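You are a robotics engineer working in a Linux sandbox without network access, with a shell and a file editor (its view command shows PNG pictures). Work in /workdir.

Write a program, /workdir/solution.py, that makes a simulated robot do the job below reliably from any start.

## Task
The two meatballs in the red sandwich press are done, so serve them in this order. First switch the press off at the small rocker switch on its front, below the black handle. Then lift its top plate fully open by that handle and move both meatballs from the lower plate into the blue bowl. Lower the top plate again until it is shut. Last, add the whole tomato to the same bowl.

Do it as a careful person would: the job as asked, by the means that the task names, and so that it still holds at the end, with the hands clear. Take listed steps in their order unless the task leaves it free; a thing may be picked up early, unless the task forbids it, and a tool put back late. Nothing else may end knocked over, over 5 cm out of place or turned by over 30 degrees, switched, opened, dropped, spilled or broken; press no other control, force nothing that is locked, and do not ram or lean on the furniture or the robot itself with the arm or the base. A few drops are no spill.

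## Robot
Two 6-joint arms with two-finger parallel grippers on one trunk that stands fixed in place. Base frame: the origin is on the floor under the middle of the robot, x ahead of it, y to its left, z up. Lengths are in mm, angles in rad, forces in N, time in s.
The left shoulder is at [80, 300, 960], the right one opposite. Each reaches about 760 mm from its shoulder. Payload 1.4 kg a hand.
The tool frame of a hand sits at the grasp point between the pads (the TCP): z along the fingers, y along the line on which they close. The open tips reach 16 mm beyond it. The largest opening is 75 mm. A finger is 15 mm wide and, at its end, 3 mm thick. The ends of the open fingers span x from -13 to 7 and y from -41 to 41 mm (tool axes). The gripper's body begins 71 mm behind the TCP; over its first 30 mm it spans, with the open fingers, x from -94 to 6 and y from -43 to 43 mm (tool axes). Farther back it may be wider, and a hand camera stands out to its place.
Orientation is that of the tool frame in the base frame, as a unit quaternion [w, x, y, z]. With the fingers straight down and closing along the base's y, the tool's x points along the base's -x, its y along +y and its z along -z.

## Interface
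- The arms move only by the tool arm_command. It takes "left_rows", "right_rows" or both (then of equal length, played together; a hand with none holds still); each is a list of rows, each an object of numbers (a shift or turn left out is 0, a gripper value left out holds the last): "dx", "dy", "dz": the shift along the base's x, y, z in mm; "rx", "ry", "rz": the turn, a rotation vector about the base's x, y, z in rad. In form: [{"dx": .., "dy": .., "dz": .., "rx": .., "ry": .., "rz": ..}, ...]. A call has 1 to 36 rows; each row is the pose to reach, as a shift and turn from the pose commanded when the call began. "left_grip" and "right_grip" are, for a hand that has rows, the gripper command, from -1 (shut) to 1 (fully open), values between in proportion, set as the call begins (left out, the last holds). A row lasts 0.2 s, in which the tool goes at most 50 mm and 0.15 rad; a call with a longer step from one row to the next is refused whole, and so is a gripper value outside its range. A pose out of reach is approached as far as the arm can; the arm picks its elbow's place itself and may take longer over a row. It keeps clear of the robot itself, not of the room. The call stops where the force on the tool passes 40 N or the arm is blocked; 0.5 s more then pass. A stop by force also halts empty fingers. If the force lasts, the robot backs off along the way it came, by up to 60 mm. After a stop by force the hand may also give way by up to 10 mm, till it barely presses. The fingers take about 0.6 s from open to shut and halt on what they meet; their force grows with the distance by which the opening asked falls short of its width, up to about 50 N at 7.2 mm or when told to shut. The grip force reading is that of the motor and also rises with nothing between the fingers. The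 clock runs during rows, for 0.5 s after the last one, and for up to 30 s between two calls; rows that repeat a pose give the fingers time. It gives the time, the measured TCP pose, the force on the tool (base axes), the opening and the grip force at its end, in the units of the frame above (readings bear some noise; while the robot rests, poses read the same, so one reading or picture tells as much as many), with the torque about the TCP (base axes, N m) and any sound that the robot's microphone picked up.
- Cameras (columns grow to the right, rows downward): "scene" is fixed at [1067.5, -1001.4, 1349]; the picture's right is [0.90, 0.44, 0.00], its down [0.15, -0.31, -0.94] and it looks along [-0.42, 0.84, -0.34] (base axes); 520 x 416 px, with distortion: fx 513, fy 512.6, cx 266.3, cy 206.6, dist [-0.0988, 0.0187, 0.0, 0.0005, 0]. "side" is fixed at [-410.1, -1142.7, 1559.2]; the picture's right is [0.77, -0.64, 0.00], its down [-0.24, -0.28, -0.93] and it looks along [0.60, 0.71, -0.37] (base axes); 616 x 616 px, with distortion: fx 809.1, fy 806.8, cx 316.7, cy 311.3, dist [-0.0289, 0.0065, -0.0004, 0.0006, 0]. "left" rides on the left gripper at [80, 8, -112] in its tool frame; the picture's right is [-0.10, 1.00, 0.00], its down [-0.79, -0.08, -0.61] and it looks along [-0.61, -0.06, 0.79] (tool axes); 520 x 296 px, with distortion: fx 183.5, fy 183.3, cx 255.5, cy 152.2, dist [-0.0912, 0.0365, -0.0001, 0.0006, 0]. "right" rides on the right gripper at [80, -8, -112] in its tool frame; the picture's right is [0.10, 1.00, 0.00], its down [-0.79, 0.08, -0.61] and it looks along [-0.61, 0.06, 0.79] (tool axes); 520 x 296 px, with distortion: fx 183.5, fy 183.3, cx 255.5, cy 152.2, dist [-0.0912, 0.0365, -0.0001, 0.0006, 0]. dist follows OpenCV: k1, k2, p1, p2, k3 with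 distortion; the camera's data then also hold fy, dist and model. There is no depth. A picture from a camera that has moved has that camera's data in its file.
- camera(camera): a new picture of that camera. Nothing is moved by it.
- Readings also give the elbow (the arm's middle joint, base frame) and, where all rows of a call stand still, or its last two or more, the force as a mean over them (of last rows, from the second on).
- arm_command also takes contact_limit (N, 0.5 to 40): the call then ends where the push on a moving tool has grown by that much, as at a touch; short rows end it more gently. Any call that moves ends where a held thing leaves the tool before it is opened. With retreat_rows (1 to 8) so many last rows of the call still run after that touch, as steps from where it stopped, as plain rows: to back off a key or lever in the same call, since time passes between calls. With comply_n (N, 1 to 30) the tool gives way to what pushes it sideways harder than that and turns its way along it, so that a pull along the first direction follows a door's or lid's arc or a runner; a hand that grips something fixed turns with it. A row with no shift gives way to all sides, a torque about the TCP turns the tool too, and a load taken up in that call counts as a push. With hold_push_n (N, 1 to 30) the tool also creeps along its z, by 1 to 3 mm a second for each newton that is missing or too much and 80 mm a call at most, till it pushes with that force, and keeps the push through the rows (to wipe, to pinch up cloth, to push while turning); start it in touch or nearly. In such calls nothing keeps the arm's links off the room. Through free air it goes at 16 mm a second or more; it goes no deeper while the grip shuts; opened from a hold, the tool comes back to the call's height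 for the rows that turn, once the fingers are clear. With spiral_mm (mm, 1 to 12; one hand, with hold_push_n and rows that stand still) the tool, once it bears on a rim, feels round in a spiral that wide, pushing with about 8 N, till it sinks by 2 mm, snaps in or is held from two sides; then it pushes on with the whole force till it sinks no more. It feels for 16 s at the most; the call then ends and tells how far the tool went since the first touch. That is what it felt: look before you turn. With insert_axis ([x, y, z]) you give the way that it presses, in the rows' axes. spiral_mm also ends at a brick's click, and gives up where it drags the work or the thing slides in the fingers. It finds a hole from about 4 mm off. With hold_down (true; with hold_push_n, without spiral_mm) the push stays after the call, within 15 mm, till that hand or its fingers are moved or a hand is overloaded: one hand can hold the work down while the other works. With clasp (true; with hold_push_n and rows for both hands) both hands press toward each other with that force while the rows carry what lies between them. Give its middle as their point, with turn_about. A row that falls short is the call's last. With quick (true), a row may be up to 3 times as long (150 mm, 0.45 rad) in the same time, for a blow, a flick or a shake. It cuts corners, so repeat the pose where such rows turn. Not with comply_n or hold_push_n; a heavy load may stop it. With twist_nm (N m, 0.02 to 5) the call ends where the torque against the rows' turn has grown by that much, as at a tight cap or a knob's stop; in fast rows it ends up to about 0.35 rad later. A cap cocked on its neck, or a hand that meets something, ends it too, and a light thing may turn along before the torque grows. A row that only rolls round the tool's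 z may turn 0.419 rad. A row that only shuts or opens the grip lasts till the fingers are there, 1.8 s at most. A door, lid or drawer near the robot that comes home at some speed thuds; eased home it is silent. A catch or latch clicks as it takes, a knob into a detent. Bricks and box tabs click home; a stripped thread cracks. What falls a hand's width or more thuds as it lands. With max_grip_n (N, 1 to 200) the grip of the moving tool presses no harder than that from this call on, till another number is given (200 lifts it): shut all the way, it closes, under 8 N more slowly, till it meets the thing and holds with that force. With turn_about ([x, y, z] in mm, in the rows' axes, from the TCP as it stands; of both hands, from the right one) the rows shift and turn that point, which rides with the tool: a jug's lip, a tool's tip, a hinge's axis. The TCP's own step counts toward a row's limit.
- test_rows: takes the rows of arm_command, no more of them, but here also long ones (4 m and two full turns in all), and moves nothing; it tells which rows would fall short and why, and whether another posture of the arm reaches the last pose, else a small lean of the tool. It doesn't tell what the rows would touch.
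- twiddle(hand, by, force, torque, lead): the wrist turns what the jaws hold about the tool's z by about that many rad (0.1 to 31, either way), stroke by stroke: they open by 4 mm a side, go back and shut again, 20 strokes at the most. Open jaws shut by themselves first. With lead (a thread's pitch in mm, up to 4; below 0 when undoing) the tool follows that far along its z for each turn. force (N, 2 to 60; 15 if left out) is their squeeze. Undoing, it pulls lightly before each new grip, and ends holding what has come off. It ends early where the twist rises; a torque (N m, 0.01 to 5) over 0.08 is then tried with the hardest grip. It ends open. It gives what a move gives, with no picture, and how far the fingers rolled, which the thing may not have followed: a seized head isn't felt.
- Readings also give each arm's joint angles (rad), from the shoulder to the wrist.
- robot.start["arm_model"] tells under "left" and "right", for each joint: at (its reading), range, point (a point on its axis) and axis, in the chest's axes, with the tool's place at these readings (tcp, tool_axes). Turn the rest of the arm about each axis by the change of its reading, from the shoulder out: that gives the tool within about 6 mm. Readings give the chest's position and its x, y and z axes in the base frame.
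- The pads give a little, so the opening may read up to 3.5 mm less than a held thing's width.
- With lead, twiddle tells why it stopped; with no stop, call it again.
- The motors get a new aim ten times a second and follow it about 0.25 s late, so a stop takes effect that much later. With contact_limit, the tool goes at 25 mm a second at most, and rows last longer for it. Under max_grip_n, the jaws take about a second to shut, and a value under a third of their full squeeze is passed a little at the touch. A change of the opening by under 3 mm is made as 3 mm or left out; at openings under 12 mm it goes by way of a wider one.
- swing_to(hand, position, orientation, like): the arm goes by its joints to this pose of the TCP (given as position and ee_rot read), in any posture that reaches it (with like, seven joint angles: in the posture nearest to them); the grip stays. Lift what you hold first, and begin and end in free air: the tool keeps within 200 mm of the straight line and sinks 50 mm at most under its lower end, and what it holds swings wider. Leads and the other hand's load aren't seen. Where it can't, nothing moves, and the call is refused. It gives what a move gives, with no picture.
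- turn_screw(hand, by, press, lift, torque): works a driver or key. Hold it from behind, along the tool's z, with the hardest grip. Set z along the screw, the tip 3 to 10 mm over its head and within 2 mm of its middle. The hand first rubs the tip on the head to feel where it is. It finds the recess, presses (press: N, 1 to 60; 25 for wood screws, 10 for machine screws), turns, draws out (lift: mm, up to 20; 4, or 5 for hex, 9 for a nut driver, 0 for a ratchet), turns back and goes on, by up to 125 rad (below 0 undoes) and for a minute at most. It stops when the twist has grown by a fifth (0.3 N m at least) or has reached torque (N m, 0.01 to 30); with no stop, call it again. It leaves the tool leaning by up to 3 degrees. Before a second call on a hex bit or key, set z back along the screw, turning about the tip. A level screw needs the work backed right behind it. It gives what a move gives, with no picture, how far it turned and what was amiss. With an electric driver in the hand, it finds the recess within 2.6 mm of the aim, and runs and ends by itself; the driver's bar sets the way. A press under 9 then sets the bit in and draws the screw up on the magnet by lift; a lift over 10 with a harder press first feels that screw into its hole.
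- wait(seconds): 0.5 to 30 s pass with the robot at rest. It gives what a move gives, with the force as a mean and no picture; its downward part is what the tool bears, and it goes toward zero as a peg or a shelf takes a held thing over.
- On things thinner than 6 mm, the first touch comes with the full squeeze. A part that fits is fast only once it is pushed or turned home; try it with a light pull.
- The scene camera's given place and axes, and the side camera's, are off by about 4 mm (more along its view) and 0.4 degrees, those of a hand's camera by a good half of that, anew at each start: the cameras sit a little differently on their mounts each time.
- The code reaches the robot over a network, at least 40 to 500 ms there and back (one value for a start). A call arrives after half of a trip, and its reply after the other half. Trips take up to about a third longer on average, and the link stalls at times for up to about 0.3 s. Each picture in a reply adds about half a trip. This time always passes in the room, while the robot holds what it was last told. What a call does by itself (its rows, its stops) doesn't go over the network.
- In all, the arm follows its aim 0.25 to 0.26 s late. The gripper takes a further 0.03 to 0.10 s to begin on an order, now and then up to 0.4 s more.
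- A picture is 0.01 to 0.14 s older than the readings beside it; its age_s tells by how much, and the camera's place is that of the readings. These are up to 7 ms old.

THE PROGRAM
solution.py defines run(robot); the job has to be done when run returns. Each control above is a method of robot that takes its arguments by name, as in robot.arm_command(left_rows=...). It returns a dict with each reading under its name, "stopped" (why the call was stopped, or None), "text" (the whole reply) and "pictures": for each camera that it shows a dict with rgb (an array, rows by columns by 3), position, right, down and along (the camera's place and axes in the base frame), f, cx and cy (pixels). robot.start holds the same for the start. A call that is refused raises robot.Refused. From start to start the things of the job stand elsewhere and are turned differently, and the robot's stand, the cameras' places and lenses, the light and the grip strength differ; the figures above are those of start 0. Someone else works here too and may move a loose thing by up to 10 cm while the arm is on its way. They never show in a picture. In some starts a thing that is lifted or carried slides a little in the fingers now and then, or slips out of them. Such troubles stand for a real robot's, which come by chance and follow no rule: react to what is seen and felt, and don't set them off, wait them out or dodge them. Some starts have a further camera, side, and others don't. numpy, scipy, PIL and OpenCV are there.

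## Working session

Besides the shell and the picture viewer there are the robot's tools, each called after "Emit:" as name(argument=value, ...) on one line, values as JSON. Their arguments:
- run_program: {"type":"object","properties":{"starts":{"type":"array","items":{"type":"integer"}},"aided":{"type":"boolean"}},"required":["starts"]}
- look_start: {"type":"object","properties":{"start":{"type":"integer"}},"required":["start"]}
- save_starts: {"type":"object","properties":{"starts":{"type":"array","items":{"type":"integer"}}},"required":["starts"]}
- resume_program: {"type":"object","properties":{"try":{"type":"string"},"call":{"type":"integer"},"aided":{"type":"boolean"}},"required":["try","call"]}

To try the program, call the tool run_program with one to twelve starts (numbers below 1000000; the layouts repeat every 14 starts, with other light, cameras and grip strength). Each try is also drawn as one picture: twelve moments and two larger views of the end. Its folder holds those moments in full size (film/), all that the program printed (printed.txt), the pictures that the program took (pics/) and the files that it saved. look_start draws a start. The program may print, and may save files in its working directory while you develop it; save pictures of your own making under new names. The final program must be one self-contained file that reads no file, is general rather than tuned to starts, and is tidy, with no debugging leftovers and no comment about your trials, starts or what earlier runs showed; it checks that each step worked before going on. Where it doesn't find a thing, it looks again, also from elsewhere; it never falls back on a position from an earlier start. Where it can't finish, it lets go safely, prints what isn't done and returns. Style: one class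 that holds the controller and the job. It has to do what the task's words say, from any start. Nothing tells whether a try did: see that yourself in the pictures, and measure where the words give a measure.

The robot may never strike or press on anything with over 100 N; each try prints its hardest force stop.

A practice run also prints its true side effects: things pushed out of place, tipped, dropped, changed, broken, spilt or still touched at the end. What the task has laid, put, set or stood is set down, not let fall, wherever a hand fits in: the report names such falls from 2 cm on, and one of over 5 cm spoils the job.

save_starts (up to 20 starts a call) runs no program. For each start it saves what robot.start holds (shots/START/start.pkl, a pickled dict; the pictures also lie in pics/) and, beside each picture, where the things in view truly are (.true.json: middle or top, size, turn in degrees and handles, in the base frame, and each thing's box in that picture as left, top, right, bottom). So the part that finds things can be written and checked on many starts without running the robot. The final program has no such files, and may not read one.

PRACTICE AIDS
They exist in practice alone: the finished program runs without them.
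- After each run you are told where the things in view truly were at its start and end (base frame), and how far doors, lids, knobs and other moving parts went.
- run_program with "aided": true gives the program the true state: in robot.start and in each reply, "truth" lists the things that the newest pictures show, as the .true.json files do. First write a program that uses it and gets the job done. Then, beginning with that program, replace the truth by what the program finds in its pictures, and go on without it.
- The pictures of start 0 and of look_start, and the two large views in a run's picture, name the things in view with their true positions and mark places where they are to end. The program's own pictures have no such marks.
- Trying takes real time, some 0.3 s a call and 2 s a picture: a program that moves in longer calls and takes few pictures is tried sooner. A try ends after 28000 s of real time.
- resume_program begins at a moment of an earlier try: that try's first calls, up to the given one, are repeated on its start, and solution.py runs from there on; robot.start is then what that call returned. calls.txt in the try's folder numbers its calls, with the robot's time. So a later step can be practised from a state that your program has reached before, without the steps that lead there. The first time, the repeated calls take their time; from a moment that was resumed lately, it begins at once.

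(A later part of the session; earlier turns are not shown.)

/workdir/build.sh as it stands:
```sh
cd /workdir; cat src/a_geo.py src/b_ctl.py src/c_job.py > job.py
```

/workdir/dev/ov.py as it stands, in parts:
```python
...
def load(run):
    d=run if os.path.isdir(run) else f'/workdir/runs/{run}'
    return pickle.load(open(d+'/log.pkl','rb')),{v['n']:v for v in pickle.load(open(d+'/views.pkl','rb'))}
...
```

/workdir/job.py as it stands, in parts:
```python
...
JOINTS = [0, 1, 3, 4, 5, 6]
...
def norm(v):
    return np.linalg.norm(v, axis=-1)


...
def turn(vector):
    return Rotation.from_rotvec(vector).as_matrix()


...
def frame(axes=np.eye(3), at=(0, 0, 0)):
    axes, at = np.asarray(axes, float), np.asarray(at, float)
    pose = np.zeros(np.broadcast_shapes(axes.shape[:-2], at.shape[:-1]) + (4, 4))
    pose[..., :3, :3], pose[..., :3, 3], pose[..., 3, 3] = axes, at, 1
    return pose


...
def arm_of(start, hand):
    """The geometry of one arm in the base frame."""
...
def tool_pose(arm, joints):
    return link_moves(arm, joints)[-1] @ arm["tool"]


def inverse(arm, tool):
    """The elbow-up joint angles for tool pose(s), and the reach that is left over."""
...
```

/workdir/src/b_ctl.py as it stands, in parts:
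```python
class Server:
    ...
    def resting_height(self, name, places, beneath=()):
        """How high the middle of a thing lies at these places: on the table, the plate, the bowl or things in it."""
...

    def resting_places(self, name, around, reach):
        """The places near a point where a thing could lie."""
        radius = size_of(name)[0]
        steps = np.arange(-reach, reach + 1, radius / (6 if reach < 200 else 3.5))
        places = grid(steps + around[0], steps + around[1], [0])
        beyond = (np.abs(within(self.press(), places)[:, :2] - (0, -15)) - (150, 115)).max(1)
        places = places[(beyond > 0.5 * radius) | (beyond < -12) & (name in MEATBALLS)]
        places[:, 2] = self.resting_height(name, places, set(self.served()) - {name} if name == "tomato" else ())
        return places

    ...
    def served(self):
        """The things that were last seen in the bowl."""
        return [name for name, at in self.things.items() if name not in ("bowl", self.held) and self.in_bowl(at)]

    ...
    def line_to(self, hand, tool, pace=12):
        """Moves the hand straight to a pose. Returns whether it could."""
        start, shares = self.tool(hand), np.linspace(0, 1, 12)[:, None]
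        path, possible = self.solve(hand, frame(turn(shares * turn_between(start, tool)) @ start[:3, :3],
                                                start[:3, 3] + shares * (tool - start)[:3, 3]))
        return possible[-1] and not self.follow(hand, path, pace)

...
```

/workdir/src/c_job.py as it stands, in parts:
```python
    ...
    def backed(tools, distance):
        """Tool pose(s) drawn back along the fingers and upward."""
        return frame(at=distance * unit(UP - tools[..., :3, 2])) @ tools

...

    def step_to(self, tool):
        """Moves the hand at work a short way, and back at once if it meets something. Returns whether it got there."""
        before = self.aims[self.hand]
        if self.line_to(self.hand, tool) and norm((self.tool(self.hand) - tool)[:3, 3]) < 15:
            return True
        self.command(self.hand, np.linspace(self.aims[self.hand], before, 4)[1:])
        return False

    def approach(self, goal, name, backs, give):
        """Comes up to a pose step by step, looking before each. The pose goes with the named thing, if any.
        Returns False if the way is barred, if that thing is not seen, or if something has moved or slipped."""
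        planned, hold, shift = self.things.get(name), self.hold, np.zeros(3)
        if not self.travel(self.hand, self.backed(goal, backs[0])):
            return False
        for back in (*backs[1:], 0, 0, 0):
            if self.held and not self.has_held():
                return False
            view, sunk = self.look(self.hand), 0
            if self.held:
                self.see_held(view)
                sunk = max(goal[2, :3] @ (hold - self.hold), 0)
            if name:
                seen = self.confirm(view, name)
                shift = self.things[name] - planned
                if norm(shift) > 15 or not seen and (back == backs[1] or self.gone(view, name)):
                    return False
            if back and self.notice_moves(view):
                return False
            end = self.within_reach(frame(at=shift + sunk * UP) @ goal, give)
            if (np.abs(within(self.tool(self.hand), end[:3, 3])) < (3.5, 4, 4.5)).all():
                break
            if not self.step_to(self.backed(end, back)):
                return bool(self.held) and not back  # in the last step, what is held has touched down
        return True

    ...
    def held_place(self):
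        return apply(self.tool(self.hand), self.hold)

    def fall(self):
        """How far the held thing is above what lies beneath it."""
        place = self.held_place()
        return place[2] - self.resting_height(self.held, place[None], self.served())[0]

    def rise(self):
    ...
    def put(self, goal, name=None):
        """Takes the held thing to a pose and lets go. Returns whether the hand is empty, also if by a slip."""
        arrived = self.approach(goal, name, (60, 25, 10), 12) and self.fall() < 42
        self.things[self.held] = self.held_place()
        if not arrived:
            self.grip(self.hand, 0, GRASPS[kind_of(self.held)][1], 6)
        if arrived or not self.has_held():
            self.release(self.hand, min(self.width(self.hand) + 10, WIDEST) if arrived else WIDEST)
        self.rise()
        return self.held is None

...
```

```bash
cd /workdir/dev; cat > jump.py <<'E'
from ov import *
np.set_printoptions(precision=1,suppress=True,linewidth=220)
L,V=load(sys.argv[1]); arm=arm_of(L[0][2],'right'); cmd=arm['tool'].copy(); held=False
for i,(n,k,o) in enumerate(L):
    if 'right_rows' in k:
        r=np.array(list(k['right_rows'][-1].values())); cmd=frame(turn(r[3:])@cmd[:3,:3],cmd[:3,3]+r[:3]); q=np.array(o['right_joint angles'])[JOINTS]
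        g=k.get('right_grip')
        if o['stopped'] or (g is not None and g>-1 and held): cmd=tool_pose(arm,q)
        if g is not None: held= g==-1 and o['right_grip_width']>5
    if int(sys.argv[2])<=i<=int(sys.argv[3]):
        q=V[i]['angles']['right'] if n=='camera' else np.array(o['right_joint angles'])[JOINTS]
        print(i,n[:6],'aim',np.degrees(inverse(arm,cmd)[0][1:4]),cmd[[0,2],3],'read',np.degrees(q[1:4]),tool_pose(arm,q)[[0,2],3],'F',o.get('right_contact_force'),[(t['name'][:4],t['centre'],t['tilt']) for t in o['truth'] if t['name'] in('meatball','tomato','blue rice bowl') and t['centre'][0]>690])
E
python jump.py 016_start0 110 117; python jump.py 016_start0 167 177; python jump.py 016_start7 111 118; python jump.py 009_start7 160 200 | cut -c1-250 | head -30
```

```text
110 camera aim [73.3 45.  -2.6] [752.6 828. ] read [72.8 45.9 -2.8] [750.6 829.3] F None [('meat', [759.0, -131.0, 759.0], 78), ('blue', [768.0, -121.0, 768.0], 0), ('meat', [761.0, -123.0, 815.0], 23)]
111 arm_co aim [79.1 36.1  0.4] [762.3 816.9] read [78.  39.  -1.6] [759.3 814.6] F [-12.5, -3.0, 0.9] [('meat', [759.0, -131.0, 759.0], 78), ('blue', [768.0, -121.0, 768.0], 0), ('meat', [769.0, -122.0, 800.0], 24)]
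112 camera aim [79.1 36.1  0.4] [762.3 816.9] read [78.3 38.4 -1.2] [759.5 814.1] F None [('meat', [759.0, -131.0, 759.0], 78), ('blue', [768.0, -121.0, 768.0], 0), ('meat', [768.0, -122.0, 800.0], 24)]
113 arm_co aim [83.7 28.5  4.6] [764.2 805.3] read [81.7 30.7  1.7] [768.5 821.9] F [-15.5, -3.7, 2.2] [('meat', [759.0, -131.0, 759.0], 78), ('blue', [768.0, -121.0, 768.0], 0), ('meat', [768.0, -122.0, 789.0], 22)]
114 wait aim [83.7 28.5  4.6] [764.2 805.3] read [82.1 30.7  3.1] [764.3 812.2] F [-14.1, -4.6, 2.2] [('meat', [759.0, -131.0, 759.0], 78), ('blue', [768.0, -121.0, 768.0], 0), ('meat', [769.0, -121.0, 798.0], 23)]
115 camera aim [83.7 28.5  4.6] [764.2 805.3] read [82.6 29.7  3.6] [764.9 811.8] F None [('meat', [759.0, -131.0, 759.0], 78), ('blue', [768.0, -121.0, 768.0], 0), ('meat', [769.0, -121.0, 798.0], 23)]
116 arm_co aim [82.9 29.8  3.4] [764.4 808.4] read [82.9 29.8  3.4] [764.4 808.4] F [-9.9, -2.3, 1.8] [('meat', [757.0, -133.0, 759.0], 78), ('blue', [768.0, -121.0, 768.0], 0), ('meat', [784.0, -113.0, 762.0], 31)]
117 arm_co aim [60.7 59.9 -5. ] [726.7 872.4] read [62.3 59.7 -4.6] [724.5 854.5] F [11.9, 3.1, -1.7] [('meat', [756.0, -133.0, 759.0], 79), ('blue', [768.0, -121.0, 768.0], 0), ('meat', [785.0, -114.0, 762.0], 32)]
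167 camera aim [73.3 44.8 -7.6] [764.1 847.8] read [73.2 46.2 -7. ] [757.8 835.8] F None [('meat', [756.0, -133.0, 759.0], 79), ('blue', [768.0, -121.0, 768.0], 0), ('meat', [785.0, -114.0, 762.0], 32), ('toma', [761.0, -122.0, 823.0], 40)]
168 arm_co aim [79.3 34.5 -2.8] [774.  837.7] read [79.  36.9 -2.5] [766.3 821.7] F [-19.5, -3.9, 2.7] [('meat', [756.0, -133.0, 759.0], 80), ('blue', [768.0, -121.0, 768.0], 0), ('meat', [785.0, -115.0, 762.0], 34), ('toma', [768.0, -123.0, 810.0], 38)]
169 camera aim [79.3 34.5 -2.8] [774.  837.7] read [79.4 35.6 -2. ] [768.3 824.8] F None [('meat', [756.0, -133.0, 759.0], 80), ('blue', [768.0, -121.0, 768.0], 0), ('meat', [785.0, -115.0, 762.0], 34), ('toma', [769.0, -123.0, 813.0], 38)]
170 arm_co aim [84.2 26.3  0.3] [778.7 831.1] read [83.5 26.  -0.5] [782.5 845.2] F [-12.9, -3.0, 3.1] [('meat', [756.0, -133.0, 759.0], 79), ('blue', [768.0, -121.0, 768.0], 0), ('meat', [785.0, -115.0, 762.0], 34), ('toma', [770.0, -124.0, 805.0], 35)]
171 wait aim [84.2 26.3  0.3] [778.7 831.1] read [83.9 27.1  1.3] [775.3 824.8] F [-14.1, -3.8, 2.2] [('meat', [756.0, -133.0, 759.0], 79), ('blue', [768.0, -121.0, 768.0], 0), ('meat', [785.0, -115.0, 762.0], 34), ('toma', [769.0, -124.0, 813.0], 37)]
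172 camera aim [84.2 26.3  0.3] [778.7 831.1] read [84.6 25.6  2. ] [775.7 824.2] F None [('meat', [756.0, -133.0, 759.0], 79), ('blue', [768.0, -121.0, 768.0], 0), ('meat', [785.0, -115.0, 762.0], 34), ('toma', [769.0, -124.0, 813.0], 37)]
173 arm_co aim [83.9 27.1 -0.8] [780.3 832.3] read [85.7 26.1  0.9] [774.8 810.9] F [11.9, 3.0, -3.4] [('meat', [756.0, -133.0, 759.0], 78), ('blue', [768.0, -121.0, 768.0], 0), ('meat', [785.0, -115.0, 762.0], 34), ('toma', [770.0, -125.0, 806.0], 35)]
174 camera aim [83.9 27.1 -0.8] [780.3 832.3] read [86.4 24.3  0.7] [778.6 817. ] F None [('meat', [756.0, -133.0, 759.0], 78), ('blue', [768.0, -121.0, 768.0], 0), ('meat', [785.0, -115.0, 762.0], 33), ('toma', [771.0, -124.0, 805.0], 31)]
175 arm_co aim [82.4 26.7  1.1] [778.6 847.8] read [83.8 28.   1.7] [771.5 816.7] F [14.4, 2.7, -5.5] [('meat', [756.0, -133.0, 759.0], 80), ('blue', [768.0, -121.0, 768.0], 0), ('meat', [785.0, -115.0, 762.0], 33), ('toma', [768.0, -125.0, 806.0], 29)]
176 arm_co aim [83.5 27.3  1.7] [774.5 826.9] read [83.5 27.3  1.7] [774.5 826.9] F [9.6, 2.2, -2.4] [('meat', [756.0, -133.0, 759.0], 79), ('blue', [768.0, -121.0, 768.0], 0), ('meat', [785.0, -114.0, 762.0], 33), ('toma', [776.0, -128.0, 802.0], 14)]
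177 arm_co aim [60.5 59.1 -7.6] [736.9 890.1] read [60.8 57.3 -7. ] [740.8 899. ] F [11.6, 1.6, 0.8] [('meat', [756.0, -133.0, 759.0], 79), ('blue', [768.0, -121.0, 768.0], 0), ('meat', [784.0, -115.0, 761.0], 36), ('toma', [781.0, -133.0, 800.0], 27)]
111 camera aim [69.3 41.  20. ] [722.  835.6] read [69.3 41.2 20. ] [721.2 833.7] F None [('meat', [753.0, -183.0, 761.0], 3), ('blue', [735.0, -182.0, 768.0], 0), ('meat', [730.0, -184.0, 809.0], 7)]
112 arm_co aim [73.3 36.5 21.7] [724.  816.8] read [72.7 39.1 20.5] [719.7 809.1] F [-14.2, -2.0, 0.1] [('meat', [753.0, -183.0, 761.0], 3), ('blue', [735.0, -182.0, 768.0], 0), ('meat', [727.0, -184.0, 783.0], 5)]
113 camera aim [73.3 36.5 21.7] [724.  816.8] read [73.2 37.9 21.1] [721.3 810.4] F None [('meat', [753.0, -183.0, 761.0], 3), ('blue', [735.0, -182.0, 768.0], 0), ('meat', [728.0, -184.0, 785.0], 5)]
114 arm_co aim [78.6 28.2 24.8] [730.4 806.1] read [77.4 27.9 23.1] [740.1 827.1] F [-12.5, -2.2, 2.3] [('meat', [755.0, -179.0, 770.0], 16), ('blue', [734.0, -183.0, 772.0], 8), ('meat', [724.0, -185.0, 769.0], 5)]
115 wait aim [78.6 28.2 24.8] [730.4 806.1] read [79.6 30.6 24.2] [721.  780.2] F [15.2, 3.6, -2.1] [('meat', [757.0, -178.0, 771.0], 15), ('blue', [735.0, -183.0, 771.0], 7), ('meat', [726.0, -184.0, 770.0], 5)]
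116 camera aim [78.6 28.2 24.8] [730.4 806.1] read [80.2 29.3 24.7] [722.4 781.2] F None [('meat', [758.0, -178.0, 771.0], 14), ('blue', [736.0, -183.0, 770.0], 5), ('meat', [728.0, -184.0, 771.0], 6)]
117 arm_co aim [78.1 31.2 22.6] [728.4 796.9] read [78.1 31.2 22.6] [728.4 796.9] F [1.8, 0.7, -1.0] [('meat', [748.0, -182.0, 766.0], 8), ('blue', [734.0, -183.0, 771.0], 8), ('meat', [716.0, -189.0, 763.0], 41)]
118 arm_co aim [60.  51.8 20.3] [697.3 862.9] read [60.9 51.1 21.7] [693.5 854.4] F [10.7, 2.2, -0.1] [('meat', [750.0, -183.0, 761.0], 0), ('blue', [738.0, -183.0, 768.0], 0), ('meat', [718.0, -189.0, 762.0], 34)]
160 arm_co aim [77.2 31.5 20.7] [735.7 810.6] read [76.7 31.4 19.8] [739.8 819.1] F [14.0, 2.7, -0.6] [('meat', [730.0, -199.0, 760.0], 72), ('blue', [735.0, -182.0, 768.0], 0), ('meat', [742.0, -168.0, 760.0], 47), ('toma', [734.0, -181.0, 801.0], 1
161 arm_co aim [58.9 51.4 18.3] [705.9 882.9] read [60.  50.  19.3] [706.6 878.3] F [13.5, 3.6, -1.6] [('meat', [730.0, -199.0, 760.0], 72), ('blue', [735.0, -182.0, 768.0], 0), ('meat', [742.0, -168.0, 760.0], 48), ('toma', [718.0, -184.0, 874.0], 1
162 arm_co aim [40.5 58.4 45.6] [601.2 964. ] read [41.8 55.8 47.4] [603.6 965.1] F [11.4, 1.8, 2.8] [('meat', [730.0, -199.0, 760.0], 72), ('blue', [735.0, -182.0, 768.0], 0), ('meat', [742.0, -168.0, 760.0], 48)]
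163 camera aim [40.5 58.4 45.6] [601.2 964. ] read [42.2 55.3 47.5] [604.9 964.4] F None [('meat', [730.0, -199.0, 760.0], 72), ('blue', [735.0, -182.0, 768.0], 0), ('meat', [742.0, -168.0, 760.0], 48)]
164 arm_co aim [60.5 50.5 17.8] [708.8 873.3] read [58.9 51.2 18.4] [706.6 884.4] F [-2.7, -0.9, -1.0] [('meat', [730.0, -199.0, 760.0], 72), ('blue', [735.0, -182.0, 768.0], 0), ('meat', [742.0, -168.0, 760.0], 48), ('toma', [712.0, -186.0, 867.0], 
165 camera aim [60.5 50.5 17.8] [708.8 873.3] read [59.3 50.6 18.6] [707.7 883.8] F None [('meat', [730.0, -199.0, 760.0], 72), ('blue', [735.0, -182.0, 768.0], 0), ('meat', [742.0, -168.0, 760.0], 48), ('toma', [712.0, -187.0, 867.0], 11)]
166 arm_co aim [68.3 44.  16.8] [722.  834.9] read [66.3 45.5 16.4] [722.2 847.9] F [9.7, 1.7, -0.6] [('meat', [730.0, -199.0, 760.0], 72), ('blue', [735.0, -182.0, 768.0], 0), ('meat', [742.0, -168.0, 760.0], 48), ('toma', [725.0, -184.0, 829.0], 11
167 camera aim [68.3 44.  16.8] [722.  834.9] read [66.7 45.  16.7] [722.5 846.2] F None [('meat', [730.0, -199.0, 760.0], 72), ('blue', [735.0, -182.0, 768.0], 0), ('meat', [742.0, -168.0, 760.0], 48), ('toma', [725.0, -184.0, 829.0], 11)]
168 arm_co aim [72.1 39.7 18.7] [723.6 816.6] read [69.7 42.3 18. ] [722.1 827.7] F [-14.6, -2.6, -0.6] [('meat', [730.0, -199.0, 760.0], 72), ('blue', [735.0, -182.0, 768.0], 0), ('meat', [742.0, -168.0, 760.0], 48), ('toma', [725.0, -183.0, 811.0],
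169 camera aim [72.1 39.7 18.7] [723.6 816.6] read [70.1 41.5 18.4] [723.  827.7] F None [('meat', [730.0, -199.0, 760.0], 72), ('blue', [735.0, -182.0, 768.0], 0), ('meat', [742.0, -168.0, 760.0], 48), ('toma', [725.0, -183.0, 811.0], 9)]
170 arm_co aim [75.5 35.1 20.4] [727.3 805.6] read [73.4 36.6 19.7] [729.  820.6] F [-15.7, -2.6, 1.0] [('meat', [730.0, -199.0, 760.0], 72), ('blue', [735.0, -182.0, 768.0], 0), ('meat', [742.0, -168.0, 760.0], 47), ('toma', [727.0, -181.0, 801.0], 
171 camera aim [75.5 35.1 20.4] [727.3 805.6] read [74.  35.8 20.3] [728.8 817.7] F None [('meat', [730.0, -199.0, 760.0], 72), ('blue', [735.0, -182.0, 768.0], 0), ('meat', [742.0, -168.0, 760.0], 47), ('toma', [727.0, -181.0, 801.0], 9)]
172 arm_co aim [77.2 31.8 21.9] [730.4 804.7] read [74.4 34.8 20.6] [730.6 819.3] F [1.5, 0.4, 0.0] [('meat', [730.0, -199.0, 760.0], 72), ('blue', [735.0, -182.0, 768.0], 0), ('meat', [742.0, -168.0, 760.0], 47), ('toma', [728.0, -181.0, 801.0], 9)]
173 camera aim [77.2 31.8 21.9] [730.4 804.7] read [75.  33.8 21.1] [731.4 818.6] F None [('meat', [730.0, -199.0, 760.0], 72), ('blue', [735.0, -182.0, 768.0], 0), ('meat', [742.0, -168.0, 760.0], 47), ('toma', [728.0, -181.0, 801.0], 9)]
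174 arm_co aim [77.2 31.8 21.9] [730.4 804.7] read [74.5 34.8 20.6] [730.6 818.6] F [-3.2, -0.9, 0.1] [('meat', [730.0, -199.0, 760.0], 72), ('blue', [735.0, -182.0, 768.0], 0), ('meat', [742.0, -168.0, 760.0], 47), ('toma', [728.0, -181.0, 801.0], 9
175 arm_co aim [58.1 53.  20.6] [693.4 874.2] read [59.  50.2 22.1] [697.9 880.3] F [10.8, 2.4, 0.9] [('meat', [730.0, -199.0, 760.0], 72), ('blue', [735.0, -182.0, 768.0], 0), ('meat', [742.0, -168.0, 760.0], 47), ('toma', [702.0, -187.0, 863.0], 8)
176 arm_co aim [29.6 80.3 16.3] [ 656.6 1028.7] read [32.2 74.5 23. ] [ 658.9 1025.1] F [5.0, 1.2, -1.1] [('meat', [730.0, -199.0, 760.0], 72), ('blue', [735.0, -182.0, 768.0], 0), ('meat', [742.0, -168.0, 760.0], 47)]
177 camera aim [29.6 80.3 16.3] [ 656.6 1028.7] read [32.6 73.8 23.3] [ 660.2 1025.9] F None [('meat', [730.0, -199.0, 760.0], 72), ('blue', [735.0, -182.0, 768.0], 0), ('meat', [742.0, -168.0, 760.0], 47)]
178 arm_co aim [62.3 45.7 22.1] [709.6 875.3] read [61.2 45.3 22.7] [710.7 889.1] F [-16.7, -4.2, -2.2] [('meat', [730.0, -199.0, 760.0], 72), ('blue', [735.0, -182.0, 768.0], 0), ('meat', [742.0, -168.0, 760.0], 47), ('toma', [715.0, -186.0, 872.0],
179 camera aim [62.3 45.7 22.1] [709.6 875.3] read [61.5 44.7 22.9] [711.9 889.4] F None [('meat', [730.0, -199.0, 760.0], 72), ('blue', [735.0, -182.0, 768.0], 0), ('meat', [742.0, -168.0, 760.0], 47), ('toma', [715.0, -186.0, 872.0], 10)]
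180 arm_co aim [68.9 41.1 19.4] [724.1 840.6] read [67.6 41.5 20. ] [723.4 851.5] F [-14.7, -2.2, -0.6] [('meat', [730.0, -199.0, 760.0], 72), ('blue', [735.0, -182.0, 768.0], 0), ('meat', [742.0, -168.0, 760.0], 47), ('toma', [725.0, -183.0, 834.0],
181 camera aim [68.9 41.1 19.4] [724.1 840.6] read [68.2 40.6 20.2] [724.8 850.8] F None [('meat', [730.0, -199.0, 760.0], 72), ('blue', [735.0, -182.0, 768.0], 0), ('meat', [742.0, -168.0, 760.0], 47), ('toma', [726.0, -183.0, 833.0], 10)]
182 arm_co aim [73.3 35.5 20.6] [731.9 826.9] read [72.2 36.5 20.2] [731.9 833.9] F [-14.5, -2.7, -0.5] [('meat', [730.0, -199.0, 760.0], 72), ('blue', [735.0, -182.0, 768.0], 0), ('meat', [742.0, -168.0, 760.0], 47), ('toma', [731.0, -186.0, 817.0],
183 camera aim [73.3 35.5 20.6] [731.9 826.9] read [72.7 35.3 20.7] [733.7 835.7] F None [('meat', [730.0, -199.0, 760.0], 72), ('blue', [735.0, -182.0, 768.0], 0), ('meat', [742.0, -168.0, 760.0], 47), ('toma', [731.0, -186.0, 818.0], 10)]
184 arm_co aim [78.3 27.3 23.6] [738.8 819.1] read [75.4 32.  21.5] [736.5 825.2] F [-15.5, -2.6, -0.7] [('meat', [730.0, -199.0, 760.0], 72), ('blue', [735.0, -182.0, 768.0], 0), ('meat', [742.0, -168.0, 760.0], 47), ('toma', [728.0, -187.0, 804.0],
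185 camera aim [78.3 27.3 23.6] [738.8 819.1] read [75.9 30.6 21.9] [738.9 828.7] F None [('meat', [730.0, -199.0, 760.0], 72), ('blue', [735.0, -182.0, 768.0], 0), ('meat', [742.0, -168.0, 760.0], 47), ('toma', [731.0, -187.0, 811.0], 10)]
186 arm_co aim [77.3 28.5 23.5] [737.8 822.2] read [76.7 31.7 22.8] [730.5 808.8] F [15.7, 2.9, -4.2] [('meat', [730.0, -199.0, 760.0], 72), ('blue', [735.0, -182.0, 768.0], 0), ('meat', [742.0, -168.0, 760.0], 47), ('toma', [728.0, -189.0, 802.0], 8
187 camera aim [77.3 28.5 23.5] [737.8 822.2] read [77.  29.8 22.9] [735.9 817.9] F None [('meat', [730.0, -199.0, 760.0], 72), ('blue', [735.0, -182.0, 768.0], 0), ('meat', [742.0, -168.0, 760.0], 47), ('toma', [729.0, -189.0, 802.0], 8)]
188 arm_co aim [76.6 28.6 23.5] [739.1 830.1] read [74.5 31.1 23.2] [736.3 837.7] F [-15.5, -1.9, -1.6] [('meat', [730.0, -199.0, 760.0], 72), ('blue', [735.0, -182.0, 768.0], 0), ('meat', [742.0, -168.0, 760.0], 47), ('toma', [728.0, -188.0, 819.0],
189 arm_co aim [75.5 30.4 22.1] [739.8 833.7] read [75.5 30.4 22.1] [739.8 833.7] F [9.6, 2.3, -0.3] [('meat', [728.0, -197.0, 760.0], 78), ('blue', [735.0, -182.0, 768.0], 0), ('meat', [738.0, -165.0, 761.0], 51), ('toma', [749.0, -190.0, 797.0], 50
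```

```bash
cd /workdir/dev; cat > jump2.py <<'E'
from ov import *
import glob
np.set_printoptions(precision=1,suppress=True,linewidth=220)
for d in sorted(glob.glob('/workdir/runs/016*')+glob.glob('/workdir/runs/009*')):
  L,V=load(d); arm=arm_of(L[0][2],'right'); cmd=arm['tool'].copy(); held=False; out=''
  for i,(n,k,o) in enumerate(L):
    if 'right_rows' in k:
        r=np.array(list(k['right_rows'][-1].values())); cmd=frame(turn(r[3:])@cmd[:3,:3],cmd[:3,3]+r[:3]); q=np.array(o['right_joint angles'])[JOINTS]
        g=k.get('right_grip'); a=np.degrees(inverse(arm,cmd)[0][2]); dz=tool_pose(arm,q)[2,3]-cmd[2,3]
        nxt=V.get(i+1)
        if a<36 and g is None and cmd[2,3]<860: out+=f" [{i}] {a:.0f}:{dz:+.0f}"+(f"/{tool_pose(arm,nxt['angles']['right'])[2,3]-cmd[2,3]:+.0f}" if nxt else '')
        if o['stopped'] or (g is not None and g>-1 and held): cmd=tool_pose(arm,q)
        if g is not None: held= g==-1 and o['right_grip_width']>5
  if out: print(d[-11:],out)
print(np.degrees(arm['zero']),arm['sign'],np.degrees(arm['range']))
E
python jump2.py
```

```text
/009_start1  [59] 33:+6/+7 [61] 29:+8/+9 [63] 31:-11/-11 [71] 35:+5/+6 [83] 33:+6/+7 [119] 35:-3/-1 [149] 35:-3/-3
009_start10  [60] 34:+8/+8 [62] 35:+6/+6 [70] 34:+4/+5 [72] 32:+5/+5 [86] 33:-2/-1 [88] 33:-0/-0 [98] 32:-1/-0 [155] 32:-12/-12 [167] 32:-31/-30 [169] 31:-51/-52
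009_start11  [65] 34:+9/+9
009_start12  [61] 34:+7/+8 [63] 30:+7/+7 [73] 35:+5/+5 [75] 36:+4/+4 [77] 35:+2 [92] 32:+4/+5 [102] 31:-2/-2 [104] 32:-1/-1 [160] 32:+8/+8 [162] 31:+10/+10 [164] 30:+13
009_start13  [63] 34:+6/+6 [73] 34:+3/+4 [87] 36:+3/+2 [89] 33:+3/+2 [107] 35:+1/-0 [119] 29:+1/+1 [121] 31:-10/-11 [123] 32:-16 [176] 34:+9/+9 [196] 35:+5/+5 [206] 32:+19/+18 [216] 29:+8/+8 [218] 14:+11/+11
009_start14  [70] 36:+4/+2 [80] 32:+6/+4 [82] 32:+2/+4 [84] 32:+3 [97] 35:+2/+2 [99] 31:-3/-2 [107] 36:-7/-6 [117] 36:+2/+2 [119] 29:+11/+6 [129] 36:+1/+0 [151] 32:+16/+10 [208] 31:-4/-10
/009_start2  [60] 36:+1/+2 [72] 35:+5/+5 [74] 32:+4/+4 [112] 30:-3/-1 [181] 34:-5/-4 [183] 31:-1/-1
/009_start6  [60] 34:+5/+5 [62] 33:+8/+8 [64] 34:+8/+9 [74] 36:+6/+6 [76] 35:+2/+2 [78] 35:+1 [91] 34:+1/+1 [93] 34:+5/+4 [157] 33:-8/-8 [159] 30:-2/-2 [161] 31:+1/+0
/009_start7  [63] 35:+11/+10 [91] 33:+2/+2 [101] 36:-5/-5 [157] 31:+24/+34 [159] 33:+9 [170] 35:+15/+12 [172] 32:+15/+14 [182] 36:+7/+9 [184] 27:+6/+10 [186] 29:-13/-4 [188] 29:+8
/009_start9  [62] 35:+4/+5 [64] 32:+8/+9 [90] 35:+1/+1 [92] 35:+3/+3 [102] 35:+3/+3 [106] 36:-5 [159] 35:-3/-2 [161] 29:-2/-0
/016_start0  [71] 33:+5/+5 [81] 33:+1/+2 [95] 33:-0/+0 [97] 30:+3/+3 [99] 31:+3/+2 [113] 28:+17 [168] 34:-16/-13 [170] 26:+14 [173] 27:-21/-15 [175] 27:-31
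/016_start1  [62] 35:+6/+7 [64] 31:+6/+8 [74] 30:+6/+7 [88] 32:+2/+2 [90] 28:+1/+3 [92] 30:-13/-13 [106] 30:+1/+2 [108] 30:+2/+3 [162] 32:-19/-19 [164] 21:-14/-14 [166] 25:-22/-22 [168] 27:-19
016_start10  [67] 35:+6/+5 [69] 35:+10/+10 [96] 33:+2/+2 [98] 33:+2/+2 [108] 35:-2/-1 [110] 33:+1/+0 [112] 30:-2/-3 [114] 29:-0/-1
016_start12  [77] 34:+8/+9 [79] 30:+9/+9 [81] 32:-5/-4 [83] 33:-7 [92] 31:+3/+3 [108] 34:+1/+2 [122] 29:+1/-1 [176] 36:-12/-12 [178] 27:-3/-5
016_start13  [67] 34:+8/+7 [69] 32:+7/+6 [71] 30:+5/+4 [73] 31:-11/-11 [75] 29:-1 [109] 34:+7/+7 [123] 34:+1/-0 [125] 32:+1/+2 [127] 33:-12/-12 [141] 32:+0/-1 [195] 34:-7/-8 [197] 28:+2/+2 [199] 28:+7/+7
/016_start2  [77] 35:+6/+6 [79] 32:+6/+6 [81] 32:+5/+6 [83] 32:+4 [170] 35:-5/-5 [172] 32:-5/-4
/016_start3  [65] 36:+6/+5 [67] 34:+7/+7 [73] 35:+5/+6 [75] 35:+1/+1 [77] 35:+5/+4 [79] 35:+5/+4 [93] 36:+6/+7 [95] 35:-0/+1
/016_start4  [62] 35:+5/+5 [64] 33:+5/+5 [68] 33:+2/+2 [79] 34:-10 [90] 31:+5/+5 [103] 33:+1/+1 [105] 30:+4/+4
/016_start5  [73] 32:+9/+8 [75] 28:+3/+4 [77] 26:+4/+4 [79] 26:-11/-9 [106] 35:-8/-8 [108] 31:-4/-4
/016_start7  [68] 30:-12/-12 [70] 29:+6/+3 [72] 29:+4/+3 [74] 29:+1 [97] 32:+3/-0 [99] 34:-1/-1 [101] 34:-21 [114] 28:+21 [177] 35:+4/+4
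/016_start8  [67] 36:+6/+6 [69] 31:+7/+8 [71] 32:-12/-11 [73] 33:-4 [98] 32:+1/+1 [112] 33:+0/+1 [114] 32:-4/-3 [116] 32:-3 [171] 32:-1/+0 [173] 32:+1/+2
/016_start9  [65] 36:+5/+6 [67] 31:+7/+7 [77] 34:+4/+5 [91] 29:-0/+0 [93] 26:-0/+1 [107] 34:-3/-2 [161] 35:-10/-10 [163] 28:-8/-8
[ -0.   90.   13.8 -13.8  90.   -0. ] [ 1. -1.  1.  1. -1.  1.] [[-148.  173.]
 [ -88.  118.]
 [   2.  175.]
 [ -88.   88.]
 [   2.  178.]
 [-118.  118.]]
```

```bash
cd /workdir; python - <<'E'
p='src/c_job.py'; s=open(p).read()
s=s.replace('''    def step_to(self, tool):''','''    def step_to(self, tool, pace):''')
s=s.replace("if self.line_to(self.hand, tool) and norm(","if self.line_to(self.hand, tool, pace) and norm(")
s=s.replace('''            if not self.step_to(self.backed(end, back)):
                return bool(self.held) and not back  # in the last step, what is held has touched down
''','''            if not self.step_to(self.backed(end, back), 12 if back else 5):
                if back:
                    return False
                goal = self.backed(goal, 4)  # it touches down early
''')
s=s.replace('''        """How far the held thing is above what lies beneath it."""
        place = self.held_place()
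        return place[2] - self.resting_height(self.held, place[None], self.served())[0]
''','''        """How far the held thing is above where it would come to rest."""
        place = self.held_place()
        return place[2] - self.resting_height(self.held, place[None], self.bearers(self.held))[0]
''')
s=s.replace("and self.fall() < 42","and self.fall() < 44")
open(p,'w').write(s)
p='src/b_ctl.py'; s=open(p).read()
s=s.replace('''set(self.served()) - {name} if name == "tomato" else ())''','''self.bearers(name))''')
s=s.replace('''    def resting_places(self''','''    def bearers(self, name):
        """The things that this one stays on top of: the tomato does on the meatballs, which roll off each other."""
        return set(self.served()) - {name} if name == "tomato" else ()

    def resting_places(self''')
open(p,'w').write(s)
E
sh build.sh
```

```text
(no output)
```

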